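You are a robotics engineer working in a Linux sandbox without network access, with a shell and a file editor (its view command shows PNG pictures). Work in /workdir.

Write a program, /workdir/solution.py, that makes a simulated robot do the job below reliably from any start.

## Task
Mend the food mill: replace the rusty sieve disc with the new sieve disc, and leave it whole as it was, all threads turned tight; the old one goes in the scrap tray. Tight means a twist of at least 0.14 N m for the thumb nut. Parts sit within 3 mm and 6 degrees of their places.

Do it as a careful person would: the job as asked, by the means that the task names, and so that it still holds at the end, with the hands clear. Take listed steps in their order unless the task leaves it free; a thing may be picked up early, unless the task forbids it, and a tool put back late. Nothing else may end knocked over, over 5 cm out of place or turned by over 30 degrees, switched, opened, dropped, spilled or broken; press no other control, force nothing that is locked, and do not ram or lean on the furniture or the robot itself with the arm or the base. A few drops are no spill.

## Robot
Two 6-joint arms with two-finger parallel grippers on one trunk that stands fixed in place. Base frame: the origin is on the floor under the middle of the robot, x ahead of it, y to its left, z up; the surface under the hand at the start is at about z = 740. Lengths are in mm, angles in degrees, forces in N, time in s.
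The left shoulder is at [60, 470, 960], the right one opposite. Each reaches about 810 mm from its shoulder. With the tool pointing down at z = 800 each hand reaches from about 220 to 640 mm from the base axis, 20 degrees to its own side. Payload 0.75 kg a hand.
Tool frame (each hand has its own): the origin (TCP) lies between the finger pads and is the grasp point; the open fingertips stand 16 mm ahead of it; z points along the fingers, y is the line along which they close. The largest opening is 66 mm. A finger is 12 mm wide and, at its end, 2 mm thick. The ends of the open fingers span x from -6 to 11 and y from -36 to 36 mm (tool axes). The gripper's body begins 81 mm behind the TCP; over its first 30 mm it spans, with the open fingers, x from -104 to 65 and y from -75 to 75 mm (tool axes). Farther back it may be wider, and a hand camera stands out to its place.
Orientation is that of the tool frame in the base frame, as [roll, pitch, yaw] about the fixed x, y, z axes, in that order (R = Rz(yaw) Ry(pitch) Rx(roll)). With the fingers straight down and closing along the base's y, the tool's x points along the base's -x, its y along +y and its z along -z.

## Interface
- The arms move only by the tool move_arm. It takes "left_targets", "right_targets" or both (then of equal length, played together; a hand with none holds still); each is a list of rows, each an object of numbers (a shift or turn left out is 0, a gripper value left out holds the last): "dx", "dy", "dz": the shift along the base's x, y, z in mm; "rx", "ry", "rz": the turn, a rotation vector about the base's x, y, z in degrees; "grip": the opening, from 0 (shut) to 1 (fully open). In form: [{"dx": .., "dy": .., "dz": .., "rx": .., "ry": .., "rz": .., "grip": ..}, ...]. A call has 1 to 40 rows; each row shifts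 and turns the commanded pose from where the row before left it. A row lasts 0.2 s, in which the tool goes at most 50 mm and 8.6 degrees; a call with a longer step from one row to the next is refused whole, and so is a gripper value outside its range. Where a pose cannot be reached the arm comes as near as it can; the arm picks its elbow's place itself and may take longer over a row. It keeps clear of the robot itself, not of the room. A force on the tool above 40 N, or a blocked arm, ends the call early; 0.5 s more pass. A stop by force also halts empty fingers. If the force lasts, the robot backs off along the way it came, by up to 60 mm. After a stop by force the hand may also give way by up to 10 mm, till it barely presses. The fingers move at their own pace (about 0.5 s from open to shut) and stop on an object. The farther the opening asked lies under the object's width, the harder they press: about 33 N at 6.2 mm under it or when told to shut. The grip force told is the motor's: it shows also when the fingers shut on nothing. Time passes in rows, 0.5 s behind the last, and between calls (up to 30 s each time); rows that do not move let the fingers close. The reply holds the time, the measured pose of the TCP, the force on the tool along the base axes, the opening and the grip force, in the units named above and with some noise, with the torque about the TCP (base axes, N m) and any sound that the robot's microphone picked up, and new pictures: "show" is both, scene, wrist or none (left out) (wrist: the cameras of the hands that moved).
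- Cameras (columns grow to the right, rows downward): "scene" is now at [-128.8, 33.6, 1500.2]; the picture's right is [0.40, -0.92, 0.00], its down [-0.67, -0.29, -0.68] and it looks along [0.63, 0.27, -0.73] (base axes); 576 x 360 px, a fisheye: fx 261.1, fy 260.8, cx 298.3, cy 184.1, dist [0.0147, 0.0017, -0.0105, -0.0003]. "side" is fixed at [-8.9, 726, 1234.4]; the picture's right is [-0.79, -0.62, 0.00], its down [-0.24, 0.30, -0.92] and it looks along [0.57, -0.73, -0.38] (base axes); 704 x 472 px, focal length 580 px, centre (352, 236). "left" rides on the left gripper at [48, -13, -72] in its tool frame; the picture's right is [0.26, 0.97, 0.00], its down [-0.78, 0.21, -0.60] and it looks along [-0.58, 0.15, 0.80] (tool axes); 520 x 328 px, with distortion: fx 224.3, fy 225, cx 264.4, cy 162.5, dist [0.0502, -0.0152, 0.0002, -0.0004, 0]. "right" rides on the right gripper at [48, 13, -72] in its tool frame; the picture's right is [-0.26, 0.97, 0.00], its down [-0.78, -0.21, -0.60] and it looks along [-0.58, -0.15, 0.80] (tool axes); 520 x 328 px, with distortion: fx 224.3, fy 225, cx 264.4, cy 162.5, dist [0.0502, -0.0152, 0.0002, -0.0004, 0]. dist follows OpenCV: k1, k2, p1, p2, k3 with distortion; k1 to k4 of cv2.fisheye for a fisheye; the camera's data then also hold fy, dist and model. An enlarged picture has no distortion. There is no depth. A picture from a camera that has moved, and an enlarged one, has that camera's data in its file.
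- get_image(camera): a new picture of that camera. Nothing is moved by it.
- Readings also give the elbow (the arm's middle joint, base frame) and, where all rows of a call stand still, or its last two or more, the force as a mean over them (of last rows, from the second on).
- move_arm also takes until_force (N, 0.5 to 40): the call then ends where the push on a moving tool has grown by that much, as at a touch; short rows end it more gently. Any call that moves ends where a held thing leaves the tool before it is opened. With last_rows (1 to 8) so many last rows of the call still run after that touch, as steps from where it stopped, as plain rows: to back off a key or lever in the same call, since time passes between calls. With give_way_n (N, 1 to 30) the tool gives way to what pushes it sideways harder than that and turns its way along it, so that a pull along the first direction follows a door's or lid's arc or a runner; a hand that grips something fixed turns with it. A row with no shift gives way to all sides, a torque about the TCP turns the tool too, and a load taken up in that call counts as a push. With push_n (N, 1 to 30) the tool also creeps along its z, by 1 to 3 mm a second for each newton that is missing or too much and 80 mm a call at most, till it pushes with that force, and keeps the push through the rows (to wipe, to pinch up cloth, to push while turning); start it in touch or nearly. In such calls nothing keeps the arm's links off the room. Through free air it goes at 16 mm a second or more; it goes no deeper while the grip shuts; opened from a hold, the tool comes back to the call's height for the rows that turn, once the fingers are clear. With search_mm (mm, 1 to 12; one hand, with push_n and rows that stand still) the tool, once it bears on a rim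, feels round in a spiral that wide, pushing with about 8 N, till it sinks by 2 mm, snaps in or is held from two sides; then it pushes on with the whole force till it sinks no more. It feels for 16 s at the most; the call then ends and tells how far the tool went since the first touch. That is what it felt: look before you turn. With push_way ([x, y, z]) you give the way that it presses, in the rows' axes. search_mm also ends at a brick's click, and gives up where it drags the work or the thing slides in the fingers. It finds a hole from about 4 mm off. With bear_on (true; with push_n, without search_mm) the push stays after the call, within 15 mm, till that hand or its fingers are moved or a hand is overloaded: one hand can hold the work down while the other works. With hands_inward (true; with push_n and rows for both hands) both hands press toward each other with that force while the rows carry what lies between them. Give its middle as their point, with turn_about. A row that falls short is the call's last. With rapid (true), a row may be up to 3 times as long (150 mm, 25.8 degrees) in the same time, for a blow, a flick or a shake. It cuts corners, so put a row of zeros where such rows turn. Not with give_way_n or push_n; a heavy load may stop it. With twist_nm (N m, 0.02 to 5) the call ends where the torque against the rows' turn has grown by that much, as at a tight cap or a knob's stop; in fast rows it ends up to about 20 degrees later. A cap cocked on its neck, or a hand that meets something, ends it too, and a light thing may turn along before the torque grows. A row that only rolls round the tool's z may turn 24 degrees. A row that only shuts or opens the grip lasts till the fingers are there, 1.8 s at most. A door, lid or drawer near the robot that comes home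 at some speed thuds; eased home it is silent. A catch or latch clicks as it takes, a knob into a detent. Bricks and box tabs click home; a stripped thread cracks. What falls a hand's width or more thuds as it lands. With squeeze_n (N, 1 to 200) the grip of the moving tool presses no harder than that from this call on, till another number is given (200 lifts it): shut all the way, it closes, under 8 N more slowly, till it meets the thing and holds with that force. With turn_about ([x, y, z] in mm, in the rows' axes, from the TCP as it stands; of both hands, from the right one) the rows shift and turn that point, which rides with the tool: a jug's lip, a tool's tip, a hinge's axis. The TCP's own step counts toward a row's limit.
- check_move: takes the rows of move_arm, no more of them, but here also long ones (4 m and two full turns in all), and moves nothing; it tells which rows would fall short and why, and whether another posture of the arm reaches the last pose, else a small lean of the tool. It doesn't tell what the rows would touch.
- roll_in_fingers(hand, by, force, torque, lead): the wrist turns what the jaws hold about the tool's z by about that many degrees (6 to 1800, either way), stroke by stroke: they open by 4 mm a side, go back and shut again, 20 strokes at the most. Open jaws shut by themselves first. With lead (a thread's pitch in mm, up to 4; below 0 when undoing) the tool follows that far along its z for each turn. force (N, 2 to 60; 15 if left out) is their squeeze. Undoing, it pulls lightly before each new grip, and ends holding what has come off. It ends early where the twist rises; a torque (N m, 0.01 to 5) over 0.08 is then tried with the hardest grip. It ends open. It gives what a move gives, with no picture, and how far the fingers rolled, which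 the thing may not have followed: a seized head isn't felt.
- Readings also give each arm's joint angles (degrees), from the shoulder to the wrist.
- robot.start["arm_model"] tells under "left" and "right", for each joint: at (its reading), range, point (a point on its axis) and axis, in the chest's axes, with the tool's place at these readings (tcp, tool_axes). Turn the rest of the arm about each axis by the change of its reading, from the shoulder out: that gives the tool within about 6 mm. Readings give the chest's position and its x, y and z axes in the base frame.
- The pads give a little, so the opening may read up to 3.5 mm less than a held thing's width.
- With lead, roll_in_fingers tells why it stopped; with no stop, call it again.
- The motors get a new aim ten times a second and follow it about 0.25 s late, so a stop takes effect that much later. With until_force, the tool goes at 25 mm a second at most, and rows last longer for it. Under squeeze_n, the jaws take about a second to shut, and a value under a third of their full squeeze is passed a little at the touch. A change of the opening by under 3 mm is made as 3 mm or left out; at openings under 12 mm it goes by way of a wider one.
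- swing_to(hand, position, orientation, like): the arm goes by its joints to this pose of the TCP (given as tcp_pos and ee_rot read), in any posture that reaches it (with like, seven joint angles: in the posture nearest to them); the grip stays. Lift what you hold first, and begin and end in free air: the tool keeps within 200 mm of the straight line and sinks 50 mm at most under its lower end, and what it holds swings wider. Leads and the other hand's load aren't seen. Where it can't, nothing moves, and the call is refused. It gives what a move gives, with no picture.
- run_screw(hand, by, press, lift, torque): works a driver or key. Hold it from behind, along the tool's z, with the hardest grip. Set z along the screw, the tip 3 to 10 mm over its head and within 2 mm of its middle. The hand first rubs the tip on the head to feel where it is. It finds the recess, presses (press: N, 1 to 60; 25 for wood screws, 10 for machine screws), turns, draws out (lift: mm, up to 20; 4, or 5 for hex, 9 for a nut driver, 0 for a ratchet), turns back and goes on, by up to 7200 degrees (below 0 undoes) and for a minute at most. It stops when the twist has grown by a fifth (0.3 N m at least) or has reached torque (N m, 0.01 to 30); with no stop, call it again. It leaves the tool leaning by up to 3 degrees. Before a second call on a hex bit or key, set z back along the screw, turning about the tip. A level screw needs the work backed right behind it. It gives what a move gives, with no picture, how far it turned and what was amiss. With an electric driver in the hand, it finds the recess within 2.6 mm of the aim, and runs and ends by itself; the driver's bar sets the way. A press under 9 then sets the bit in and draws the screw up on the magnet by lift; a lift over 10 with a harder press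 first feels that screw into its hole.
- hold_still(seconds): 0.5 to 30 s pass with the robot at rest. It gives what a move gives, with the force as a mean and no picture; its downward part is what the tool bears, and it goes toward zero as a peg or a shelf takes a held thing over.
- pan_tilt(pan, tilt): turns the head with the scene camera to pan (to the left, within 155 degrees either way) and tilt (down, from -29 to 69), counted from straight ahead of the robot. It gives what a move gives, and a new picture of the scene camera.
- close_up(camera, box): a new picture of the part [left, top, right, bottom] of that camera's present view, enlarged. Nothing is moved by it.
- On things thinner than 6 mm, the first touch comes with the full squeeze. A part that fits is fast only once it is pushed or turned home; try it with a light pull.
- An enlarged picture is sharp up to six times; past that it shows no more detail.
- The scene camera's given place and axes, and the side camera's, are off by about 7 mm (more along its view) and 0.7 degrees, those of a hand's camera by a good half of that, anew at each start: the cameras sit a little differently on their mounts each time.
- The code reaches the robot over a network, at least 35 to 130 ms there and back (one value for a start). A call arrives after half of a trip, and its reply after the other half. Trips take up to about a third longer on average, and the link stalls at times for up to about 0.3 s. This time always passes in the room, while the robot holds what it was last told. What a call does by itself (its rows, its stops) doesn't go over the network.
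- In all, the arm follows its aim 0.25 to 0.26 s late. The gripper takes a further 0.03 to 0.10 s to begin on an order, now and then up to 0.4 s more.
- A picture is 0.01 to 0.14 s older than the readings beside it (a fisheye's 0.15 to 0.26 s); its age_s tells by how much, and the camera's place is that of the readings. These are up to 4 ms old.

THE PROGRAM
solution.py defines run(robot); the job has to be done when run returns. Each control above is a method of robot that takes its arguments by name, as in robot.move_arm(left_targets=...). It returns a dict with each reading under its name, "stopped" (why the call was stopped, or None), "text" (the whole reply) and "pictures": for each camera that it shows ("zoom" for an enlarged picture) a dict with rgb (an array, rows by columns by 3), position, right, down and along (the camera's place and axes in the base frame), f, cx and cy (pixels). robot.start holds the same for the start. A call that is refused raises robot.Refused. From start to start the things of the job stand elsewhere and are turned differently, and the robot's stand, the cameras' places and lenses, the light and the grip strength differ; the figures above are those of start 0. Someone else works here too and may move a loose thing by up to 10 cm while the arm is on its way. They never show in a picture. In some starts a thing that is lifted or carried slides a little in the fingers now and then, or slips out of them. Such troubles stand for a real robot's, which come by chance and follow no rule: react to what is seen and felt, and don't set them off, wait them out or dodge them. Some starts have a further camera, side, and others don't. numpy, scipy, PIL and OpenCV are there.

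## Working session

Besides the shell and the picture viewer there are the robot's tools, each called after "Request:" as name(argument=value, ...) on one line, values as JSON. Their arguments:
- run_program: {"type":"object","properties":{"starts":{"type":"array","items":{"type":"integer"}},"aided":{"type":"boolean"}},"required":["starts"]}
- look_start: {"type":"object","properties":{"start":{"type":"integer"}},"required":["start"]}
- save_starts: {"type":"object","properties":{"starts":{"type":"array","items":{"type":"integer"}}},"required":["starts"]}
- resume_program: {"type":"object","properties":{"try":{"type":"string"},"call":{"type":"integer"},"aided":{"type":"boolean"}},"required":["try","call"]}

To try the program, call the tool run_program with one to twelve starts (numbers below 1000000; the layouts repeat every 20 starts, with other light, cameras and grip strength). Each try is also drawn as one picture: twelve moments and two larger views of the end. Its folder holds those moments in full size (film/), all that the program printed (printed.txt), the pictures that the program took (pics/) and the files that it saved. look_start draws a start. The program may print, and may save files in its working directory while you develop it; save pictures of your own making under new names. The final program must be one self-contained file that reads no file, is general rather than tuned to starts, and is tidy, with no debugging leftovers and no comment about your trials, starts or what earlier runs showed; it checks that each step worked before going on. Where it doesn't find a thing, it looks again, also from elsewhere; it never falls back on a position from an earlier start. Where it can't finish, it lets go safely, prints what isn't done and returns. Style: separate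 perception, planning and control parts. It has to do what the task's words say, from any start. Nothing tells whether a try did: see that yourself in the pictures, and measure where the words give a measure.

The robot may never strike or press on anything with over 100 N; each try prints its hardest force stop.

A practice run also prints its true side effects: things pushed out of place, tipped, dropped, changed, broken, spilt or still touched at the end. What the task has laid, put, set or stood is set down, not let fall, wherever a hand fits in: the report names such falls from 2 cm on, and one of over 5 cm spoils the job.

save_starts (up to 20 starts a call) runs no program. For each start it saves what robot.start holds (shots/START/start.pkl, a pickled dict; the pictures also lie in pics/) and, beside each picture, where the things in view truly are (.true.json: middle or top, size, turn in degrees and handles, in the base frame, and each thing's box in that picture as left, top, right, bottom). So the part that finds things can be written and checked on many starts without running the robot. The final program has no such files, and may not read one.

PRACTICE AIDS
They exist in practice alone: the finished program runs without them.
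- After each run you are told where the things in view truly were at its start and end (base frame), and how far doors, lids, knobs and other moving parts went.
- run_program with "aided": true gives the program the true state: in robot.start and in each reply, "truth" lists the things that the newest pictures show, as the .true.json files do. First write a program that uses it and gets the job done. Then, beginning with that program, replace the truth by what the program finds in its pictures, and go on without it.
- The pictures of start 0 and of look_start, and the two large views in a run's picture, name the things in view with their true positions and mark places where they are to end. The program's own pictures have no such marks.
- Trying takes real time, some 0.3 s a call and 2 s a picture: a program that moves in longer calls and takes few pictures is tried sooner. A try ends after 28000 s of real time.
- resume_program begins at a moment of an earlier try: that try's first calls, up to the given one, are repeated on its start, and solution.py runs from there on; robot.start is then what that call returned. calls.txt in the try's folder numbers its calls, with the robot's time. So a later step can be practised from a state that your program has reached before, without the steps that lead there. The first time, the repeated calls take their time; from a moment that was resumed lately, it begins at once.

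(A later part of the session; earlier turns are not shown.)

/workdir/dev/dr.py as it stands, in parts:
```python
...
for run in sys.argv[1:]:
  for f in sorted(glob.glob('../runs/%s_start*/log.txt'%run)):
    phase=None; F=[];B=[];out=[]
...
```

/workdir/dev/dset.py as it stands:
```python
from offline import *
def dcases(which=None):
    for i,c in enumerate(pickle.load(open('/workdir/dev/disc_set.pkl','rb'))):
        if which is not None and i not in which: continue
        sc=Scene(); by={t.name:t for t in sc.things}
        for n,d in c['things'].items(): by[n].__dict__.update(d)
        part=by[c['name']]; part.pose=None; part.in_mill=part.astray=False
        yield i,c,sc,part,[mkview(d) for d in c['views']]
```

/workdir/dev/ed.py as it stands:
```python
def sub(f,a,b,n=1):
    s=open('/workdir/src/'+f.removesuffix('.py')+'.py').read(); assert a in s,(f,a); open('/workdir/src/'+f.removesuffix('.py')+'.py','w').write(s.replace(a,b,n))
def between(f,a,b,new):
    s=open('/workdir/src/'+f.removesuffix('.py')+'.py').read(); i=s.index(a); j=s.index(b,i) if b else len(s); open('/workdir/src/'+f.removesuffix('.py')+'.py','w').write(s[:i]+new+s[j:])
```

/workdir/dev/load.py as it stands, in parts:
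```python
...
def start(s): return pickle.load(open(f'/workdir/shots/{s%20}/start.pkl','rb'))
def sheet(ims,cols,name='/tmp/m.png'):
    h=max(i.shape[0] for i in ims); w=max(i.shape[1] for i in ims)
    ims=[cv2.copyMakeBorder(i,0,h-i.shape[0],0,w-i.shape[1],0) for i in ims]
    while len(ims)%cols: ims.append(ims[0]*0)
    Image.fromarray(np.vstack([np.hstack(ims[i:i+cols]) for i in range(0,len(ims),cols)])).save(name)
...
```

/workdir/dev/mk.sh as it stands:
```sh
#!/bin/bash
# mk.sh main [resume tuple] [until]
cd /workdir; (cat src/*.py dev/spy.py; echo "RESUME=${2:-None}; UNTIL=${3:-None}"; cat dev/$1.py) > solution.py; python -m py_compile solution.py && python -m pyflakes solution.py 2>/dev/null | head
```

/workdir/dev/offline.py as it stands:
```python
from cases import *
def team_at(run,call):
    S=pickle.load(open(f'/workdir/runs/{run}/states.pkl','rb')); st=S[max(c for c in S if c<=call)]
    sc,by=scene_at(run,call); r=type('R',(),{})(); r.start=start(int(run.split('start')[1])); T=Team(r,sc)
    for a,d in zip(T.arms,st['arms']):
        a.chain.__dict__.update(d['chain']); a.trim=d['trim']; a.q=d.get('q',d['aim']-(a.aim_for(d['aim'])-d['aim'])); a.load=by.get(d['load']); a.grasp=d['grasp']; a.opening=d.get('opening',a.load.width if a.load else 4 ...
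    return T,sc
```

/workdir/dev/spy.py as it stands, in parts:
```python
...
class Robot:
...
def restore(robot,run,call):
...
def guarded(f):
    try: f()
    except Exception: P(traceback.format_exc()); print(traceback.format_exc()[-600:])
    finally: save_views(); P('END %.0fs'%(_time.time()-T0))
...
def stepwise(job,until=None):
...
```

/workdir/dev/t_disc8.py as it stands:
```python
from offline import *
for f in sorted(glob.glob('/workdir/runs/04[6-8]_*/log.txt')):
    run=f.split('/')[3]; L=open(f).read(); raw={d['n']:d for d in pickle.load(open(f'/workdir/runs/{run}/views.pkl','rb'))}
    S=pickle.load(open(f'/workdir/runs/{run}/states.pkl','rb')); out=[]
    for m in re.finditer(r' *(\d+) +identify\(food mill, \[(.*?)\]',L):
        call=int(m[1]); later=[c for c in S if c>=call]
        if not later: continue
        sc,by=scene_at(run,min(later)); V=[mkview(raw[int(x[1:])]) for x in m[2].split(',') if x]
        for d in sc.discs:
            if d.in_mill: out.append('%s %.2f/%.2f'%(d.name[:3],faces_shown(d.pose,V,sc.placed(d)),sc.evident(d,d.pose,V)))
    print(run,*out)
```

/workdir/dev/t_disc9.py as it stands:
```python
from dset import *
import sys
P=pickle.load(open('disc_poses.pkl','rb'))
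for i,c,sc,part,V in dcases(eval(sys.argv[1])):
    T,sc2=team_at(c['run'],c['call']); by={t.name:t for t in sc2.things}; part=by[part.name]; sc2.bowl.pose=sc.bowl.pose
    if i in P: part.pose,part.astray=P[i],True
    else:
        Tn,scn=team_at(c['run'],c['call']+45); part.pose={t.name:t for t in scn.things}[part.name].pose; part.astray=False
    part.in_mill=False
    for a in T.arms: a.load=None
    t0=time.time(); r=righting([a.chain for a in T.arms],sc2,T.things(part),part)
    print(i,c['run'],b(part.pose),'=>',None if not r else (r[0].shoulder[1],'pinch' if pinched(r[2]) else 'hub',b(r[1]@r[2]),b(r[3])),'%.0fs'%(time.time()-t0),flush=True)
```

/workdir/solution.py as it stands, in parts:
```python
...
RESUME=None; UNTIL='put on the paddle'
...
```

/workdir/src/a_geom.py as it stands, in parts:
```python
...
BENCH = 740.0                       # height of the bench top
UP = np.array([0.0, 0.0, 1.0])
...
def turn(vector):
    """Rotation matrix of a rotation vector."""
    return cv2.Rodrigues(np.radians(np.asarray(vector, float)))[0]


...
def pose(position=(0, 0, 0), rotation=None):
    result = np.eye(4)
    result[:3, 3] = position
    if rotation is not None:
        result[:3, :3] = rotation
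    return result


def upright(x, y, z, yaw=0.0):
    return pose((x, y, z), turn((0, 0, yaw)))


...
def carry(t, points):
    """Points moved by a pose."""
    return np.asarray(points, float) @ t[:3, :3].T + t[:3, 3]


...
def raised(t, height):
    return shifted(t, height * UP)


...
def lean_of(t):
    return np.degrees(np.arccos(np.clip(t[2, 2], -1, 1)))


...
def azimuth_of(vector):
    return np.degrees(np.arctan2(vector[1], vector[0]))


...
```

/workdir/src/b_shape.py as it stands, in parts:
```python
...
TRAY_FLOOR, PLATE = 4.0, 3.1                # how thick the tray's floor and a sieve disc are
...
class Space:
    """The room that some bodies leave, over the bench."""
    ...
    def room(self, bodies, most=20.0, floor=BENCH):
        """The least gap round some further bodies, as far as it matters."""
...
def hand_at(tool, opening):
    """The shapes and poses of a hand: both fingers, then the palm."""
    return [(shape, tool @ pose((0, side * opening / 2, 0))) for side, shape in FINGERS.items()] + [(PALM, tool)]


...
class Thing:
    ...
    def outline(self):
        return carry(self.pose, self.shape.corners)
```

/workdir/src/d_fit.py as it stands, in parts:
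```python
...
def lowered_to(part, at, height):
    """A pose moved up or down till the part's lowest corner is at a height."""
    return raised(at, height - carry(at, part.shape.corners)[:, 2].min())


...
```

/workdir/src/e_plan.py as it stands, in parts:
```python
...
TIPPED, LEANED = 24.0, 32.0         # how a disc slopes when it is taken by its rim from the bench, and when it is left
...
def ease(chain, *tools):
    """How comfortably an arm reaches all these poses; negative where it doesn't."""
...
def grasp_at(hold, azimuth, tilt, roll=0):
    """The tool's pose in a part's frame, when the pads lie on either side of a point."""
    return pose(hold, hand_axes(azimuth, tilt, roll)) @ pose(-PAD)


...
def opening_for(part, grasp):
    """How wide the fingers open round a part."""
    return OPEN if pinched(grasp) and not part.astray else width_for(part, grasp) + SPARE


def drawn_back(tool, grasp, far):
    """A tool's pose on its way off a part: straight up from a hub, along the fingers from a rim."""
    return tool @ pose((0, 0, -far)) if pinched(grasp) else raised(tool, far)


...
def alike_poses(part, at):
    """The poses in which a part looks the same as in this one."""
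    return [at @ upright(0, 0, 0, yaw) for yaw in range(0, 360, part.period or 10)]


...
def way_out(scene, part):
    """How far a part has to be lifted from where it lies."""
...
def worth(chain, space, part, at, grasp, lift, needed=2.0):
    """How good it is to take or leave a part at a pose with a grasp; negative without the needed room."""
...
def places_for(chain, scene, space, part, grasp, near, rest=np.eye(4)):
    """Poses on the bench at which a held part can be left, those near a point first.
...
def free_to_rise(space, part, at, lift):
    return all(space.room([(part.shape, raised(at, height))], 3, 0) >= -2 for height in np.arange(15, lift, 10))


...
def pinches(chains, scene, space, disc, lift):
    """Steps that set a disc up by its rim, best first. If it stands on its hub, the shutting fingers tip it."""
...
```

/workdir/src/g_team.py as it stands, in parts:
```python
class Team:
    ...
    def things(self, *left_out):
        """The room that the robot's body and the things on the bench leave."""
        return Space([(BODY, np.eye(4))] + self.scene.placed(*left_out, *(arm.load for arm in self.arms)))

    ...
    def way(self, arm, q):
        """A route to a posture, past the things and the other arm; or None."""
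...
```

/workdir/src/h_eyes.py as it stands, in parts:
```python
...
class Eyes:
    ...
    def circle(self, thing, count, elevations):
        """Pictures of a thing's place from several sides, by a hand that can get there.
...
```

```bash
cd /workdir/dev; sed -i "s/run=f.split('\/')\[3\]; L=/run=f.split('\/')[3]\n    if not os.path.exists(f.replace('log.txt','states.pkl')): continue\n    L=/" t_disc8.py; python t_disc8.py > /tmp/a.txt & cat > t_disc10.py <<'E'
from dset import *
import sys,collections
P=pickle.load(open('disc_poses.pkl','rb')); ims=[]
for i,c,sc,part,V in dcases(eval(sys.argv[1])):
    T,sc2=team_at(c['run'],c['call']); by={t.name:t for t in sc2.things}; disc=by[part.name]; sc2.bowl.pose=sc.bowl.pose
    if i in P: disc.pose,disc.astray=P[i],True
    else:
        Tn,scn=team_at(c['run'],c['call']+45); disc.pose={t.name:t for t in scn.things}[part.name].pose; disc.astray=False
    disc.in_mill=False
    for a in T.arms: a.load=None
    space=T.things(disc); lift=way_out(sc2,disc); print(i,b(disc.pose),'bowl',b(sc2.bowl.pose),'lift',lift)
    poses, own = alike_poses(disc, disc.pose), Space([disc.placed]); poses=[(0,p) for p in poses]
    if lean_of(disc.pose) > 140 and not disc.astray:
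        foot, floor = disc.height * UP, disc.outline[:, 2].min()
        poses += [(1,lowered_to(disc, upright(*carry(disc.pose, foot), yaw) @ pose(rotation=turn((0, 180 + TIPPED, 0))) @ pose(-foot), floor)) for yaw in range(0, 360, 10)]
    grasps = [grasp_at((disc.radius - 8, 0, PLATE / 2), 180, 90, roll) for roll in (90, -90)]
    for k,at in poses:
        for g in grasps:
            tool=at@g
            if tool[2,2]>-.3: continue
            o=opening_for(disc,g); way=[drawn_back(tool,g,f) for f in (0,10,22,45,60)]
            print('  ',k,'az%d'%azimuth_of(tool[:3,2]),'z%.2f'%tool[2,2],'own%.0f shut%.0f'%(own.room(hand_at(tool,o),4,0),space.room(hand_at(tool,PLATE),3,0)),'room',[int(space.room(hand_at(w,o),10,BENCH-3)) for w in way],'ease',[int(ease(a.chain,tool,raised(tool,lift),way[-1])) for a in T.arms],free_to_rise(space,disc,at,lift)) if (int(azimuth_of(tool[:3,2])+360)//10)%2==0 or i==15 else 0
    im=np.zeros((700,500,3),np.uint8)
    for t in sc2.things:
        if t.pose is not None:
            for p in carry(t.pose,t.shape.skin): cv2.circle(im,(int(400-p[1]*.7-100),int(650-p[0]*.7)),1,(255,0,0) if t is disc else (200,200,200),-1)
    ims.append(im)
sheet(ims,3)
E
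python t_disc10.py [10,15,19]; wait; cat /tmp/a.txt
```

```text
10 <392 31 766 y180 l180> bowl <389 -124 740 y-127 l0> lift 45.0
   1 az0 z-0.41 own4 shut-11 room [-10, -10, -10, -10, -6] ease [4, 6] True
   1 az0 z-0.41 own4 shut-12 room [-11, -11, -11, -11, -6] ease [3, 8] True
   1 az20 z-0.41 own4 shut-6 room [-6, -6, -6, -6, -6] ease [-1, -1] True
   1 az20 z-0.41 own4 shut-5 room [-5, -5, -5, -5, -5] ease [-1, -1] True
   1 az40 z-0.41 own4 shut-9 room [-8, -8, -8, -8, -3] ease [-1, -1] True
   1 az40 z-0.41 own4 shut-11 room [-10, -11, -9, -5, 2] ease [-1, -1] True
   1 az60 z-0.41 own4 shut-23 room [-23, -20, -17, -10, -10] ease [-1, -1] True
   1 az60 z-0.41 own4 shut-21 room [-20, -19, -17, -10, -10] ease [-1, -1] True
   1 az80 z-0.41 own4 shut-12 room [-11, -11, -9, -7, -8] ease [-1, -1] True
   1 az80 z-0.41 own4 shut-16 room [-15, -19, -19, -6, -7] ease [-1, -1] True
   1 az100 z-0.41 own4 shut-14 room [-13, -14, -14, -9, -9] ease [3, -1] True
   1 az100 z-0.41 own4 shut-12 room [-11, -11, -9, -7, -9] ease [5, -1] True
   1 az120 z-0.41 own4 shut-23 room [-22, -21, -16, -10, -9] ease [-1, -1] True
   1 az120 z-0.41 own4 shut-23 room [-23, -21, -16, -10, -9] ease [-1, -1] True
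   1 az140 z-0.41 own4 shut-12 room [-11, -13, -10, -5, 5] ease [-1, -1] True
   1 az140 z-0.41 own4 shut-9 room [-9, -9, -8, -5, 4] ease [-1, -1] True
   1 az160 z-0.41 own4 shut-8 room [-5, 3, 10, 10, 10] ease [-1, -1] True
   1 az160 z-0.41 own4 shut-8 room [-3, 5, 10, 10, 10] ease [-1, -1] True
   1 az-180 z-0.41 own4 shut-11 room [-10, -1, 10, 10, 5] ease [-1, -1] True
   1 az-180 z-0.41 own4 shut-11 room [-10, -1, 10, 10, 6] ease [-1, -1] True
   1 az-160 z-0.41 own4 shut3 room [8, 10, 10, 10, 10] ease [-1, -1] True
   1 az-160 z-0.41 own4 shut-5 room [-5, 4, 10, 10, 10] ease [-1, -1] True
   1 az-140 z-0.41 own4 shut3 room [10, 10, 10, 10, 10] ease [-1, -1] True
   1 az-140 z-0.41 own4 shut3 room [10, 10, 10, 10, 10] ease [-1, -1] True
   1 az-120 z-0.41 own4 shut3 room [4, -3, -3, 2, 7] ease [-1, 2] True
   1 az-120 z-0.41 own4 shut3 room [4, -3, -3, 2, 7] ease [-1, 2] True
   1 az-100 z-0.41 own4 shut2 room [2, -3, -3, 3, 8] ease [-1, 5] True
   1 az-100 z-0.41 own4 shut3 room [3, -1, -2, 3, 8] ease [-1, 3] True
   1 az-80 z-0.41 own4 shut3 room [10, 10, 10, 10, 10] ease [-1, -1] True
   1 az-80 z-0.41 own4 shut3 room [10, 10, 10, 10, 10] ease [-1, -1] True
   1 az-59 z-0.41 own4 shut3 room [10, 10, 10, 10, 10] ease [-1, -1] True
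   1 az-59 z-0.41 own4 shut3 room [10, 10, 10, 10, 9] ease [-1, -1] True
   1 az-40 z-0.41 own4 shut3 room [-9, -8, -5, 0, 6] ease [-1, -1] True
   1 az-40 z-0.41 own4 shut3 room [-9, -7, -4, -4, -4] ease [-1, -1] True
   1 az-19 z-0.41 own4 shut-5 room [-9, -8, -6, -4, -4] ease [-1, -1] True
   1 az-19 z-0.41 own4 shut-6 room [-9, -8, -6, -5, -5] ease [-1, -1] True
15 <409 -84 813 y60 l132> bowl <383 -114 740 y-42 l0> lift 85.05929720251436
   0 az-120 z-0.73 own4 shut3 room [3, 7, 10, 10, 10] ease [-1, -1] True
   0 az-120 z-0.73 own4 shut3 room [4, 8, 10, 10, 10] ease [-1, -1] True
   0 az-134 z-0.74 own4 shut3 room [5, 9, 10, 10, 10] ease [-1, -1] True
   0 az-134 z-0.74 own4 shut3 room [5, 9, 10, 10, 10] ease [-1, -1] True
   0 az-149 z-0.73 own4 shut3 room [4, 8, 10, 10, 10] ease [-1, -1] True
   0 az-149 z-0.73 own4 shut3 room [4, 8, 10, 10, 10] ease [-1, -1] True
   0 az-163 z-0.70 own4 shut3 room [2, 6, 10, 10, 10] ease [-1, -1] True
   0 az-163 z-0.70 own4 shut3 room [1, 5, 10, 10, 10] ease [-1, -1] True
   0 az-175 z-0.64 own4 shut3 room [0, 3, 9, 10, 10] ease [-1, -1] True
   0 az-175 z-0.64 own4 shut3 room [-1, 2, 7, 10, 10] ease [-1, -1] True
   0 az173 z-0.57 own4 shut1 room [-3, 0, 6, 10, 10] ease [-1, -1] True
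   0 az173 z-0.57 own4 shut-1 room [-3, -1, 3, 10, 10] ease [-1, -1] True
   0 az164 z-0.48 own4 shut-4 room [-3, -2, 2, 10, 10] ease [-1, -1] True
   0 az164 z-0.48 own4 shut-4 room [-3, -2, -1, 10, 10] ease [-1, -1] True
   0 az156 z-0.37 own4 shut-4 room [-3, -2, -1, 10, 10] ease [-1, -1] True
   0 az156 z-0.37 own4 shut-4 room [-3, -2, -1, 10, 10] ease [-1, -1] True
   0 az-65 z-0.37 own4 shut-4 room [-2, 0, 1, 10, 10] ease [-1, -1] True
   0 az-65 z-0.37 own4 shut-4 room [-3, -1, 1, 10, 10] ease [-1, -1] True
   0 az-74 z-0.48 own4 shut-4 room [-4, -1, 1, 10, 10] ease [-1, -1] True
   0 az-74 z-0.48 own4 shut-4 room [-4, -1, 1, 10, 10] ease [-1, -1] True
   0 az-83 z-0.57 own4 shut-1 room [-3, 0, 5, 10, 10] ease [-1, 4] True
   0 az-83 z-0.57 own4 shut0 room [-3, 0, 5, 10, 10] ease [-1, 3] True
   0 az-93 z-0.64 own4 shut3 room [0, 2, 8, 10, 10] ease [-1, 14] True
   0 az-93 z-0.64 own4 shut3 room [0, 3, 9, 10, 10] ease [-1, 3] True
   0 az-106 z-0.70 own4 shut3 room [1, 5, 10, 10, 10] ease [-1, 10] True
   0 az-106 z-0.70 own4 shut3 room [2, 6, 10, 10, 10] ease [-1, -1] True
19 <305 49 766 y180 l180> bowl <415 -107 740 y-93 l0> lift 45.0
   1 az0 z-0.41 own4 shut-20 room [-19, -23, -16, -11, -8] ease [3, 8] True
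   1 az0 z-0.41 own4 shut-20 room [-19, -23, -16, -11, -8] ease [2, 10] True
   1 az20 z-0.41 own4 shut-19 room [-19, -22, -19, -14, -6] ease [3, 4] True
   1 az20 z-0.41 own4 shut-19 room [-19, -22, -23, -14, -10] ease [2, 6] True
   1 az40 z-0.41 own4 shut-22 room [-22, -17, -17, -15, -11] ease [-1, -1] True
   1 az40 z-0.41 own4 shut-23 room [-22, -18, -13, -15, -11] ease [-1, -1] True
   1 az60 z-0.41 own4 shut-16 room [-16, -12, -9, -5, -4] ease [-1, -1] True
   1 az60 z-0.41 own4 shut-7 room [-7, 0, 1, 1, -1] ease [-1, -1] True
   1 az80 z-0.41 own4 shut-8 room [-7, -8, -8, -8, -5] ease [-1, -1] True
   1 az80 z-0.41 own4 shut-11 room [-10, -10, -8, -2, 0] ease [-1, -1] True
   1 az100 z-0.41 own4 shut-23 room [-22, -20, -17, -10, -10] ease [-1, -1] True
   1 az100 z-0.41 own4 shut-23 room [-22, -20, -17, -10, -10] ease [-1, -1] True
   1 az120 z-0.41 own4 shut-26 room [-25, -24, -19, -14, -14] ease [4, -1] True
   1 az120 z-0.41 own4 shut-28 room [-27, -26, -20, -19, -23] ease [6, -1] True
   1 az140 z-0.41 own4 shut-15 room [-14, -10, -10, -11, -11] ease [-1, -1] True
   1 az140 z-0.41 own4 shut-21 room [-20, -16, -12, -11, -11] ease [-1, -1] True
   1 az160 z-0.41 own4 shut-23 room [-22, -22, -17, -9, -5] ease [-1, -1] True
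   1 az160 z-0.41 own4 shut-20 room [-19, -18, -11, -5, -4] ease [-1, -1] True
   1 az-180 z-0.41 own4 shut-16 room [-15, -14, -12, -4, 6] ease [-1, -1] True
   1 az-180 z-0.41 own4 shut-11 room [-10, -9, -6, 9, 10] ease [-1, -1] True
   1 az-160 z-0.41 own4 shut-13 room [-12, -10, -2, 3, 8] ease [-1, -1] True
   1 az-160 z-0.41 own4 shut-13 room [-12, -9, -2, 3, 8] ease [-1, -1] True
   1 az-140 z-0.41 own4 shut-0 room [-11, -9, -5, 3, 9] ease [-1, 6] True
   1 az-140 z-0.41 own4 shut-9 room [-11, -9, -5, 3, 9] ease [-1, 4] True
   1 az-120 z-0.41 own4 shut3 room [-10, -9, -5, 3, 9] ease [-1, 10] True
   1 az-120 z-0.41 own4 shut2 room [-10, -9, -5, 3, 9] ease [-1, 8] True
   1 az-100 z-0.41 own4 shut-2 room [-2, -3, -3, 3, 7] ease [-1, -1] True
   1 az-100 z-0.41 own4 shut-0 room [0, -2, -2, 3, 7] ease [-1, -1] True
   1 az-80 z-0.41 own4 shut3 room [10, 10, 10, 10, 10] ease [-1, -1] True
   1 az-80 z-0.41 own4 shut-4 room [-4, -5, -8, -7, -6] ease [-1, -1] True
   1 az-59 z-0.41 own4 shut2 room [1, 1, 1, 1, -2] ease [-1, -1] True
   1 az-59 z-0.41 own4 shut-15 room [-14, -13, -10, -7, -4] ease [-1, -1] True
   1 az-40 z-0.41 own4 shut-22 room [-22, -17, -14, -16, -11] ease [-1, -1] True
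   1 az-40 z-0.41 own4 shut-22 room [-21, -16, -18, -16, -11] ease [-1, -1] True
   1 az-19 z-0.41 own4 shut-20 room [-20, -21, -23, -14, -10] ease [-1, -1] True
   1 az-19 z-0.41 own4 shut-20 room [-20, -21, -17, -14, -8] ease [-1, -1] True
047_start60 rus 1.00/1.00 new 1.00/1.00
047_start61 rus 1.00/0.87 new 1.00/0.98
047_start64 rus 1.00/1.00 new 1.00/1.00
047_start65 rus 1.00/1.00 new 1.00/1.00 new 1.00/1.00 new 1.00/1.00
047_start67 rus 1.00/0.86 new 1.00/1.00 new 1.00/1.00 new 1.00/1.00
047_start70 rus 1.00/0.87 new 1.00/1.00
047_start71 rus 1.00/1.00 new 1.00/1.00
047_start89 rus 1.00/1.00 new 1.00/1.00
048_start72 rus 1.00/0.95 new 1.00/1.00
048_start73 rus 1.00/0.82 new 1.00/1.00
048_start74 rus 1.00/0.94 new 1.00/1.00 new 1.00/1.00 new 1.00/1.00
048_start75 rus 1.00/0.86 new 1.00/1.00
048_start76 rus 1.00/0.88 new 1.00/1.00
048_start77 rus 1.00/1.00 new 1.00/1.00 new 1.00/1.00 new 1.00/1.00
048_start78 rus 1.00/1.00 new 1.00/1.00
048_start79 rus 1.00/1.00 new 1.00/1.00
```

View /tmp/m.png

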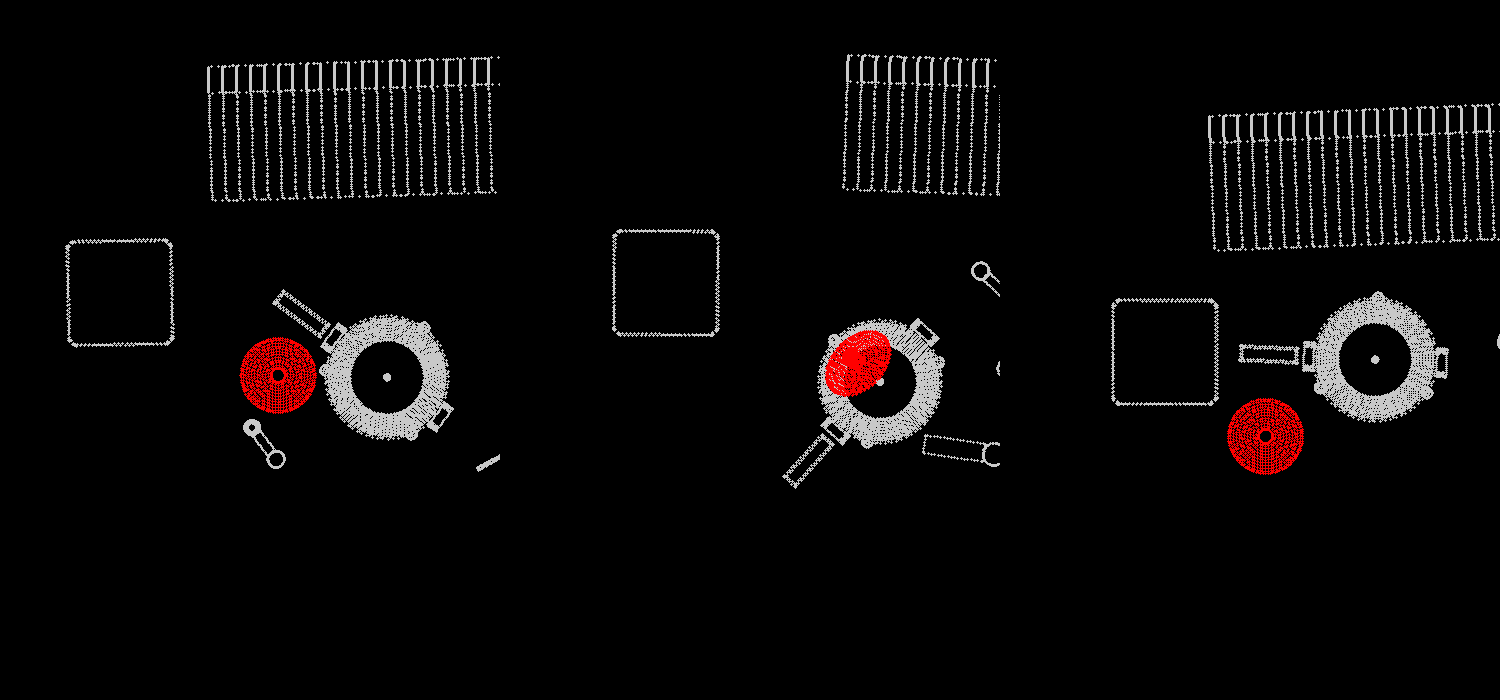

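```bash
cd /workdir/dev; cat > e1.py <<'E'
from ed import *
between('e_plan','def pinches','def righting','''def pinches(chains, scene, space, disc, lift):
    """Steps that set a disc up by its rim, best first.

    If it stands on its hub, the shutting fingers tip it; steeper fingers tip it further as they lift it.
    """
    hold, own = np.array([disc.radius - 8, 0, PLATE / 2]), Space([disc.placed])
    grasps = [grasp_at(hold, 180, 90, roll) for roll in (90, -90)]
    groups = [alike_poses(disc, disc.pose)]
    if lean_of(disc.pose) > 140 and not disc.astray:
        foot, floor = disc.height * UP, disc.outline[:, 2].min()
        tipped = [lowered_to(disc, upright(*carry(disc.pose, foot), yaw) @ pose(rotation=turn((0, 180 + TIPPED, 0)))
                             @ pose(-foot), floor) for yaw in range(0, 360, 10)]
        groups += [[raised(at @ pose(hold, turn((0, more, 0))) @ pose(-hold), -0.3 * more) for at in tipped]
                   for more in (0, 10, 18)]
    for poses in groups:
        options = [(worth(chain, space, disc, at, grasp, lift, 1.0), chain, at, grasp)
                   for at in poses for grasp in grasps
                   if own.room(hand_at(at @ grasp, opening_for(disc, grasp)), 4, 0) > 3
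                   and space.room(hand_at(at @ grasp, PLATE), 3, 0) > 1 for chain in chains]
        for value, chain, at, grasp in sorted(options, key=lambda option: -option[0]):
            if value > 0 and free_to_rise(space, disc, at, lift):
                places = places_for(chain, scene, space, disc, grasp, at[:3, 3])
                yield from ((chain, at, grasp, place) for place in itertools.islice(places, 1))


''')
E
python e1.py; python t_disc9.py [0,12,15,20,10,19,2]; grep -n "CHECKPOINT" ../runs/054_start{22,33,20,24,30,31,32,34}/log.txt | awk -F'CHECKPOINT' '{print $1 $2}' | grep -v "take off\|find the things"| sed 's/..\/runs\///; s/log.txt:[0-9]*://' | cut -c1-90; cat m_job.py
```

```text
0 049_start80 <435 -67 824 y-114 l105> => (np.float64(-469.8), 'pinch', '<436 -97 870 y-123 l146>', '<298 -80 768 y-61 l32>') 1s
2 049_start83 <299 101 766 y180 l180> => (np.float64(470.1), 'pinch', '<320 136 788 y150 l114>', '<298 100 768 y63 l32>') 2s
10 054_start22 <392 31 766 y180 l180> => (np.float64(470.1), 'pinch', '<400 70 787 y170 l124>', '<318 180 768 y72 l32>') 2s
12 054_start24 <375 -62 820 y41 l103> => (np.float64(-470.0), 'pinch', '<344 -64 866 y-147 l145>', '<458 -280 768 y-94 l32>') 1s
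15 054_start31 <409 -84 813 y60 l132> => (np.float64(469.92396239904144), 'pinch', '<421 -46 851 y149 l134>', '<338 100 768 y67 l32>') 1s
19 054_start33 <305 49 766 y180 l180> => (np.float64(470.02396239904147), 'pinch', '<313 87 786 y170 l132>', '<298 40 768 y59 l32>') 2s
20 054_start34 <481 17 791 y-89 l76> => (np.float64(470.1), 'pinch', '<473 33 843 y78 l159>', '<318 100 768 y65 l32>') 1s
054_start22/ 210   next: find the crank 292s 258MB
054_start22/ 222   next: take the crank out of the bowl 320s 475MB
054_start22/ 320   next: put the rusty disc in the scrap tray 410s 475MB
054_start22/ 343   next: find the rusty disc 434s 475MB
054_start22/ 363   next: put the rusty disc in the scrap tray 521s 475MB
054_start22/ 364   next: find the food mill 536s 475MB
054_start22/ 368   next: put the rusty disc in the scrap tray 546s 475MB
054_start22/ 369   next: find the food mill 556s 475MB
054_start22/ 373   next: put the rusty disc in the scrap tray 565s 475MB
054_start22/ 374   next: find the food mill 577s 475MB
054_start22/ 378   next: put the rusty disc in the scrap tray 592s 475MB
054_start22/ 378   failed 600s 475MB
054_start33/ 269   next: put the rusty disc in the scrap tray 387s 258MB
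054_start33/ 294   next: find the rusty disc 409s 258MB
054_start33/ 315   next: put the rusty disc in the scrap tray 478s 458MB
054_start33/ 316   next: find the food mill 492s 458MB
054_start33/ 320   next: put the rusty disc in the scrap tray 509s 458MB
054_start33/ 321   next: find the food mill 524s 458MB
054_start33/ 325   next: put the rusty disc in the scrap tray 535s 458MB
054_start33/ 326   next: find the food mill 544s 458MB
054_start33/ 330   next: put the rusty disc in the scrap tray 555s 458MB
054_start33/ 330   failed 568s 458MB
054_start20/ 289   next: put the rusty disc in the scrap tray 399s 258MB
054_start20/ 321   next: find the rusty disc 426s 258MB
054_start20/ 342   next: put the rusty disc in the scrap tray 507s 458MB
054_start20/ 371   next: put on the new disc 534s 458MB
054_start20/ 394   next: find the new disc 549s 458MB
054_start20/ 415   next: put on the new disc 619s 476MB
054_start20/ 465   next: find the new disc 662s 476MB
054_start20/ 476   next: take the new disc out of the bowl 696s 484MB
054_start20/ 477   next: find the food mill 700s 484MB
054_start20/ 481   next: find the new disc 707s 484MB
054_start20/ 564   next: find the food mill 866s 484MB
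054_start20/ 568   next: find the new disc 874s 484MB
054_start20/ 576   next: take the new disc out of the bowl 897s 484MB
054_start20/ 577   next: find the food mill 900s 484MB
054_start20/ 581   next: find the new disc 906s 484MB
054_start20/ 589   next: take the new disc out of the bowl 930s 484MB
054_start20/ 589   failed 930s 484MB
054_start24/ 297   next: put the rusty disc in the scrap tray 394s 257MB
054_start24/ 325   next: find the rusty disc 417s 257MB
054_start24/ 356   next: put the rusty disc in the scrap tray 522s 488MB
054_start24/ 413   next: put on the new disc 582s 488MB
054_start24/ 430   next: find the new disc 597s 488MB
054_start24/ 505   next: find the food mill 744s 488MB
054_start24/ 509   next: find the new disc 751s 488MB
054_start24/ 572   next: find the food mill 865s 488MB
054_start24/ 576   next: find the new disc 871s 488MB
054_start24/ 647   next: find the food mill 990s 492MB
054_start24/ 651   next: find the new disc 997s 492MB
054_start24/ 720   failed 1109s 496MB
054_start30/ 280   next: put the rusty disc in the scrap tray 404s 258MB
054_start30/ 305   next: find the rusty disc 427s 258MB
054_start30/ 326   next: put the rusty disc in the scrap tray 513s 460MB
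054_start30/ 353   next: put on the new disc 533s 460MB
054_start30/ 369   next: find the new disc 545s 460MB
054_start30/ 380   next: put on the paddle 592s 473MB
054_start31/ 282   next: put the rusty disc in the scrap tray 409s 258MB
054_start31/ 307   next: find the rusty disc 429s 258MB
054_start31/ 319   next: take the rusty disc out of the bowl 479s 485MB
054_start31/ 320   next: find the food mill 484s 485MB
054_start31/ 324   next: find the rusty disc 499s 485MB
054_start31/ 332   next: take the rusty disc out of the bowl 531s 486MB
054_start31/ 364   next: put the rusty disc in the scrap tray 573s 486MB
054_start31/ 388   next: put on the new disc 591s 486MB
054_start31/ 409   next: find the new disc 606s 486MB
054_start31/ 420   next: take the new disc out of the bowl 626s 486MB
054_start31/ 422   next: find the food mill 632s 486MB
054_start31/ 426   next: find the new disc 642s 486MB
054_start31/ 434   next: take the new disc out of the bowl 660s 486MB
054_start31/ 435   next: find the food mill 665s 486MB
054_start31/ 439   next: find the new disc 674s 486MB
054_start31/ 447   next: take the new disc out of the bowl 691s 486MB
054_start31/ 447   failed 695s 486MB
054_start32/ 277   next: put the rusty disc in the scrap tray 409s 258MB
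054_start32/ 300   next: find the rusty disc 431s 258MB
054_start32/ 331   next: put the rusty disc in the scrap tray 553s 492MB
054_start32/ 352   next: find the rusty disc 567s 492MB
054_start32/ 364   next: put the rusty disc in the scrap tray 600s 492MB
054_start32/ 388   next: put on the new disc 617s 492MB
054_start32/ 407   next: find the new disc 630s 492MB
054_start32/ 419   next: put on the paddle 660s 492MB
054_start34/ 275   next: put the rusty disc in the scrap tray 374s 258MB
054_start34/ 299   next: find the rusty disc 392s 258MB
054_start34/ 350   next: find the food mill 540s 460MB
054_start34/ 354   next: find the rusty disc 553s 460MB
054_start34/ 405   next: find the food mill 684s 527MB
054_start34/ 409   next: find the rusty disc 692s 527MB
054_start34/ 461   next: find the food mill 791s 527MB
054_start34/ 465   next: find the rusty disc 798s 527MB
054_start34/ 510   failed 883s 527MB
def run(robot):
    robot=Robot(robot); job=JOB[0]=restore(robot,*RESUME[:2]) if RESUME else Job(robot)
    guarded(lambda: stepwise(job,UNTIL))
```

```bash
cd /workdir/dev; sed -n '363,366p' ../runs/054_start22/calls.txt | cut -c1-150; cat ../src/f_arm.py ../src/g_team.py
```

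```text
363 785.2 s close_up
364 797.9 s move_arm
365 802.5 s move_arm
366 802.5 s close_up


# =============================================================================
# Control: the arms
# =============================================================================

class Arm:
    """Drives one arm to true poses, making up for the sag and friction of its joints."""

    SAG = np.array([0, 1.45, 0.5, 2.5, 2.5, 0])                 # for a lever of 500 mm
    FRICTION = np.array([0.14, 0.2, 0.37, 0.1, 0.22, 0.18])     # how far a joint trails its aim
    LOADED_FRICTION = np.array([0, 1.0, 0, 0, 0, 0])            # more for a lever of 500 mm
    LEARNING = np.array([0.2, 0.4, 0.2, 0.2, 0.2, 0.2])
    GIVE = np.array([0.35, 0.3, 0.3, 1.0, 1.0, 0])              # for a torque of 1 N m
    SKEW = 0.3                                                  # how much a push downward also draws inward
    NOISE = np.array([0.02, 0.03, 0.04, 0.08, 0.08, 0.1])       # errors not worth a move

    def __init__(self, robot, side):
        self.robot, self.side = robot, side
        self.chain = Chain(robot.start, side)
        self.load = self.grasp = None       # the part that it holds, and the tool's pose on it
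        self.take(robot.start)
        self.aim = self.q.copy()            # the joints of the commanded pose
        self.aim_known = False
        self.bias = np.zeros(6)             # added to the aim while the hand presses
        self.trim = np.zeros(6)             # the sag that the model leaves unexplained
        self.focus = np.zeros(3)            # the point, in the tool frame, that has to be exact

    def take(self, reply):
        """Takes the readings from a reply."""
        side = self.side
        self.reply = reply
        self.opening = reply[side + "_width"]
        self.force = np.array(reply[side + "_force"])
        self.torque = np.array(reply[side + "_wrist_torque"])
        read = pose(reply[side + "_tcp_pos"],
                    Rotation.from_euler("xyz", reply[side + "_ee_rot"], degrees=True).as_matrix())
        self.q = self.chain.fused(np.array(reply[side + "_joint angles"])[Chain.JOINTS], read)
        if self.load:
            self.load.pose = self.tool @ inverse(self.grasp)
        return reply

    @property
    def tool(self):
        return self.chain.true_pose(self.q)

    @property
    def camera(self):
        return self.tool @ self.chain.mount()

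    def bodies(self, tool):
        """The shapes and poses of the hand and its load, were the tool at this pose."""
        return hand_at(tool, self.opening) + ([(self.load.shape, tool @ inverse(self.grasp))] if self.load else [])

    def spine(self, q):
        """Points from the elbow to the fingers."""
        tool, points, _ = self.chain.forward(q)
        wrist = carry(tool, (0, 0, -200))
        return np.vstack([np.linspace(points[2], wrist, 8), np.linspace(wrist, tool[:3, 3], 6)])

    def swing(self, q):
        """Lets the robot go to a posture, which makes its commanded pose known."""
        read = self.chain.read_pose(q)
        angles = Rotation.from_matrix(read[:3, :3]).as_euler("xyz", degrees=True)
        self.take(self.robot.swing_to(hand=self.side, position=read[:3, 3].tolist(),
                                      orientation=angles.tolist(), like=np.insert(q, 2, 0).tolist()))
        self.aim, self.aim_known = q.copy(), True

    def send(self, rows, **options):
        """Plays rows; False if the robot stopped them and set its aim where it stood."""
        for first in range(0, len(rows), 40):
            self.take(self.robot.move_arm(**{self.side + "_targets": rows[first:first + 40]}, **options))
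            stopped = self.reply["stopped"] or "hand out of reach" in self.reply["text"]
            if stopped:
                self.bias = np.zeros(6)
                self.aim, self.aim_known = self.aim_for(self.q), False
            if self.load and (self.opening < width_for(self.load, self.grasp) - 5 or "left the tool" in str(stopped)):
                part, self.load = self.load, None
                raise Dropped(part)
            if stopped:
                return False
        return True

    def rows_to(self, aim):
        """Rows that bring the commanded pose to these joints."""
        step = difference(self.chain.read_pose(self.aim), self.chain.read_pose(aim))
        rolls = np.abs(aim - self.aim)[:5].max() < 0.01
        count = int(max(np.linalg.norm(step[:3]) / 48, np.linalg.norm(step[3:]) / (23.5 if rolls else 8.4))) + 1
        self.aim = aim
        return [dict(zip(("dx", "dy", "dz", "rx", "ry", "rz"), map(float, step / count)))] * count

    def aim_for(self, q, way=0.0):
        """The aim that brings the joints to q from the given ways, or rests them there."""
        tool, points, axes = self.chain.forward(q)
        lever = -np.cross(axes, carry(tool, (0, 0, -120)) - points)[:, 2] / 500
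        lead = way * (self.FRICTION + self.LOADED_FRICTION * np.abs(lever))
        return q - self.SAG * lever - self.trim + self.bias + lead

    def follow(self, path, free=True, **options):
        """Moves through a list of joint readings; False if the robot stopped on the way."""
        if free and not self.aim_known:
            self.swing(self.aim_for(self.q))
        rows, last = [], self.q
        for q in path:
            way = np.clip((q - last) * len(path) / self.NOISE, -1, 1).astype(int)
            if not rows and len(path) > 1:
                rows += self.rows_to(self.aim_for(last, way))
            rows += self.rows_to(self.aim_for(q, way))
            last = q
        rows += [{}] * 3 + self.rows_to(self.aim_for(last))
        if not self.send(rows, **options):
            return False
        if free:
            self.trim += self.LEARNING * np.abs(way) * np.clip(self.q - last, -0.8, 0.8)
        return True

    def line(self, target, step):
        """Joint readings along the straight way to a true pose."""
        start, path, q = self.tool, [], self.q
        way = difference(start, target)
        count = int(max(np.linalg.norm(way[:3]) / step, np.linalg.norm(way[3:]) / min(7, step / 2))) + 1
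        for i in range(1, count + 1):
            q = self.chain.true_joints(displaced(start, way * i / count), q)
            if q is None:
                raise Trouble(f"the {self.side} arm can't reach its goal")
            path.append(q)
        return path

    def error(self, target):
        """Shift of the focus and turn of the tool that are left to a true pose."""
        focus = pose(self.focus)
        return difference(self.tool @ focus, target @ focus)

    def correction(self, target, allowed):
        """Joint readings for a pose nearby. The shoulder, which sticks most, moves only if it has to."""
        tool, jacobian = self.chain.jacobian(self.q)
        jacobian[:3] += np.radians(np.cross(jacobian[3:].T, tool[:3, :3] @ self.focus)).T
        jacobian, error = jacobian / allowed[:, None], self.error(target) / allowed
        for used in ([1, 0, 1, 1, 1, 1], [1] * 6):
            terms = jacobian * used
            step = np.linalg.solve(terms.T @ terms + 0.1 * np.eye(6), terms.T @ error)
            if np.linalg.norm(error - terms @ step) < 0.7:
                break
        return self.q + step * 3 / max(np.abs(step).max(), 3)

    def settle(self, target, across=0.6, height=1.5, angle=0.7, tries=6):
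        """Corrects the pose until it is on the target; gives the error in parts of what is allowed."""
        allowed = np.array([across, across, height, angle, angle, angle])
        for attempt in range(tries + 1):
            left = max(np.linalg.norm(part) for part in np.split(self.error(target) / allowed, [2, 3]))
            if left < 1 or attempt == tries:
                break
            self.follow([self.correction(target, allowed)])
        return left

    def slide(self, target, step=25.0, **within):
        """Goes straight to a true pose."""
        self.follow(self.line(target, step))
        return self.settle(target, **within)

    def lower(self, target, past=8.0, step=7.0):
        """Goes down to a pose, and past it, until something bears; gives the height that is left."""
        above = -self.error(target)[2]
        while True:
            height = max(above - step, -past)
            self.follow(self.line(raised(target, height), step + 5), free=False)
            before, above = above, -self.error(target)[2]
            if before - above < 1.0 or (height == -past and above < 3 - past):
                break
        self.relax()
        return above

    def relax(self):
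        self.bias = np.zeros(6)
        self.send(self.rows_to(self.aim_for(self.q)))

    def press(self, force):
        """Bears straight down on what it holds, until the bias is taken away."""
        way = self.SKEW * heading(azimuth_of(self.tool[:3, 3] - self.chain.shoulder)) - UP
        newton = self.GIVE * np.degrees(way @ self.chain.jacobian(self.q)[1][:3]) / 1000
        asked = force
        for _ in range(4):
            self.bias = asked * newton
            if not self.send(self.rows_to(self.aim_for(self.q)) + [{}] * 2) or self.force[2] > force - 2:
                break
            asked += min(force - self.force[2], 0.4 * force)

    def grip(self, opening, squeeze=200):
        self.send([{"grip": float(np.clip(opening / OPEN, 0, 1))}], squeeze_n=squeeze)
        return self.opening

    def lens(self, q):
        """Where the hand's camera would look in a posture, and what the fingers would cover."""
        lens, tool = View(self.robot.start["pictures"][self.side]), self.chain.true_pose(q)
        lens.pose, lens.hands = tool @ self.chain.mount(), hand_at(tool, self.opening)[:2]
        return lens

    def look(self, points=None, margin=0.0):
        """A picture from the hand's camera, enlarged round the points if there are any."""
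        if points is None:
            reply = self.robot.get_image(camera=self.side)
            view = View(reply["pictures"][self.side])
        else:
            reply = self.robot.close_up(camera=self.side, box=box_round(self.lens(self.q), points, margin))
            view = View(reply["pictures"]["zoom"])
        view.side, view.q = self.side, self.q
        view.pose = self.chain.true_camera(self.q, view.read_pose)
        view.hands = hand_at(view.pose @ inverse(self.chain.mount()), self.opening)[:2]
        return view


def box_round(lens, points, margin):
    """The part of a camera's view that holds the points, with a margin in mm."""
    points = np.asarray(points, float).reshape(-1, 3)
    pixels = lens.project(points) + 0.5
    seen = pixels[:, 0] > -5e3
    size = np.array([lens.width, lens.height], float)
    if not seen.any():
        return [0.0, 0.0, *size.tolist()]
    rim = margin * lens.scale(points[seen]).max()
    low = np.clip(pixels[seen].min(0) - rim, 0, size)
    high = np.clip(pixels[seen].max(0) + rim, 0, size)
    half = np.maximum((high - low) / 2, size / 12)
    middle = np.clip((low + high) / 2, half, size - half)
    return np.r_[middle - half, middle + half].round(1).tolist()


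class Team:
    """Both arms, and their ways round the things and round each other."""

    def __init__(self, robot, scene):
        self.scene = scene
        self.arms = [Arm(robot, "right"), Arm(robot, "left")]

    def other(self, arm):
        return self.arms[arm is self.arms[0]]

    def holder(self, part):
        return next((arm for arm in self.arms if arm.load is part), None)

    def nearest_first(self, point):
        """Both arms, an empty one before a laden one."""
        return sorted(self.arms, key=lambda arm: (bool(arm.load), np.linalg.norm(arm.chain.shoulder - point)))

    def things(self, *left_out):
        """The room that the robot's body and the things on the bench leave."""
        return Space([(BODY, np.eye(4))] + self.scene.placed(*left_out, *(arm.load for arm in self.arms)))

    def gap(self, arm, q):
        """The room between an arm in a posture and the other one."""
        other = self.other(arm)
        return np.linalg.norm(arm.spine(q)[:, None] - other.spine(other.q), axis=2).min() - 155

    def way(self, arm, q):
        """A route to a posture, past the things and the other arm; or None."""
        other = self.other(arm)
        space = Space([(BODY, np.eye(4))] + self.scene.placed(arm.load, other.load) + other.bodies(other.tool))
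        margin = LEEWAY if arm.load else 18.0

        def room(joints):
            return min(space.room(arm.bodies(arm.chain.true_pose(joints)), margin), self.gap(arm, joints))
        return route(arm.chain, room, arm.q, q, margin) if self.gap(arm, q) > 15 else None

    def travel(self, arm, q):
        """Brings an arm to a posture; the other one makes way if it has to."""
        if q is None:
            raise Trouble(f"the {arm.side} arm can't reach its goal")
        path, other = self.way(arm, q), self.other(arm)
        if not path:
            if not self.way(other, resting_posture(other.chain)):
                self.retire(arm)
            self.retire(other)
            path = self.way(arm, q)
        self.go(arm, path)

    def go(self, arm, path):
        if not path:
            raise Trouble(f"there is no clear way for the {arm.side} arm")
        if not arm.follow(path):
            raise Trouble(f"the {arm.side} arm was stopped on its way")

    def retire(self, arm):
        if np.abs(arm.q - resting_posture(arm.chain)).max() > 3:
            self.go(arm, self.way(arm, resting_posture(arm.chain)))

    def rest(self):
        for arm in sorted(self.arms, key=lambda arm: not self.way(arm, resting_posture(arm.chain))):
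            self.retire(arm)
```

```bash
cd /workdir/dev; cat > m_multi.py <<'E'
def run(robot):
    now=robot.start['clock']
    def when(c): return float(open('/workdir/runs/%s/calls.txt'%c[0]).read().split('\n')[c[1]-1].split()[1])
    c=min(RESUME,key=lambda c:abs(when(c)-now)); print('resumed',c,now,when(c))
    robot=Robot(robot); job=JOB[0]=restore(robot,*c[:2])
    guarded(lambda: stepwise(job,c[2]))
E
cd ..; bash dev/mk.sh m_multi "[('054_start22',363,'put on the new'),('054_start33',315,'put on the new'),('054_start34',299,'put on the new'),('054_start24',430,'put on the paddle'),('054_start20',465,'put on the paddle'),('054_start30',369,'put on the paddle'),('054_start31',409,'put on the paddle'),('054_start32',407,'put on the paddle')]"; python - <<'E'
import pickle
print(pickle.load(open('/workdir/shots/0/start.pkl','rb')).keys())
E
```

```text
dict_keys(['stopped', 'text', 'clock', 'left_tcp_pos', 'left_ee_rot', 'left_force', 'left_wrist_torque', 'left_width', 'left_grip_force', 'left_joint angles', 'left_elbow', 'right_tcp_pos', 'right_ee_rot', 'right_force', 'right_wrist_torque', 'right_width', 'right_grip_force', 'right_joint angles', 'right_elbow', 'chest position', 'chest axes', 'head pan, tilt', 'pictures', 'arm_model'])
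```

Request:
resume_program(try="054_start22", call=363, aided=true)

```text
start 22: the program ran to its end; ended at 895 s after 56 calls; force stops 0; side effects: none; picture: runs/055_start22/film.png
truly, at the start (base frame, mm): food mill bowl middle [430.0, -99.0, 821.0], turned -128.0 degrees; sieve disc middle [537.0, -382.0, 753.0], turned 34.0 degrees; mill paddle middle [391.0, -142.0, 821.0], turned -128.0 degrees; mill bridge middle [398.0, -133.0, 843.0], turned -128.0 degrees; mill crank middle [370.0, -139.0, 883.0], turned -168.0 degrees; thumb nut middle [398.0, -133.0, 894.0], turned -128.0 degrees; rusty sieve disc middle [398.0, -133.0, 786.0], turned -128.0 degrees; scrap tray top [525.0, 245.0, 744.0], turned -90.0 degrees; scrap tray middle [525.0, 245.0, 752.0], turned -90.0 degrees
truly, at the end (base frame, mm): food mill bowl middle [429.0, -100.0, 821.0], turned -128.0 degrees; sieve disc middle [537.0, -382.0, 753.0], turned 34.0 degrees; mill paddle middle [281.0, -297.0, 784.0], turned 118.0 degrees; mill bridge middle [403.0, -469.0, 751.0], turned 119.0 degrees; mill crank middle [305.0, 43.0, 759.0], turned 36.0 degrees; thumb nut middle [403.0, -327.0, 748.0], turned -35.0 degrees; rusty sieve disc middle [527.0, 244.0, 757.0], turned -138.0 degrees; scrap tray top [525.0, 245.0, 744.0], turned -90.0 degrees; scrap tray middle [525.0, 245.0, 752.0], turned -90.0 degrees
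resumed ('054_start22', 363, 'put on the new') 785.2 785.2
DONE {}
```

Request:
resume_program(try="054_start33", call=315, aided=true)

```text
start 33: the program ran to its end; ended at 842 s after 81 calls; force stops 0; side effects: none; picture: runs/056_start33/film.png
truly, at the start (base frame, mm): food mill bowl middle [421.0, -58.0, 821.0], turned -93.0 degrees; sieve disc middle [334.0, -361.0, 753.0], turned -35.0 degrees; mill paddle middle [414.0, -116.0, 821.0], turned -93.0 degrees; mill bridge middle [415.0, -104.0, 843.0], turned -93.0 degrees; mill crank middle [395.0, -125.0, 883.0], turned -133.0 degrees; thumb nut middle [415.0, -104.0, 894.0], turned -93.0 degrees; rusty sieve disc middle [415.0, -104.0, 786.0], turned -93.0 degrees; scrap tray top [425.0, 195.0, 744.0], turned -90.0 degrees; scrap tray middle [425.0, 195.0, 752.0], turned -90.0 degrees; leaflet middle [676.0, -83.0, 873.0], turned -88.0 degrees
truly, at the end (base frame, mm): food mill bowl middle [421.0, -59.0, 821.0], turned -93.0 degrees; sieve disc middle [334.0, -361.0, 753.0], turned -35.0 degrees; mill paddle middle [590.0, -420.0, 784.0], turned -164.0 degrees; mill bridge middle [422.0, -538.0, 751.0], turned -150.0 degrees; mill crank middle [463.0, -415.0, 759.0], turned 131.0 degrees; thumb nut middle [439.0, -295.0, 748.0], turned 101.0 degrees; rusty sieve disc middle [427.0, 193.0, 757.0], turned -96.0 degrees; scrap tray top [426.0, 196.0, 744.0], turned -90.0 degrees; scrap tray middle [426.0, 196.0, 752.0], turned -90.0 degrees
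resumed ('054_start33', 315, 'put on the new') 678.9 678.9
DONE {'rusty disc': 1}
```

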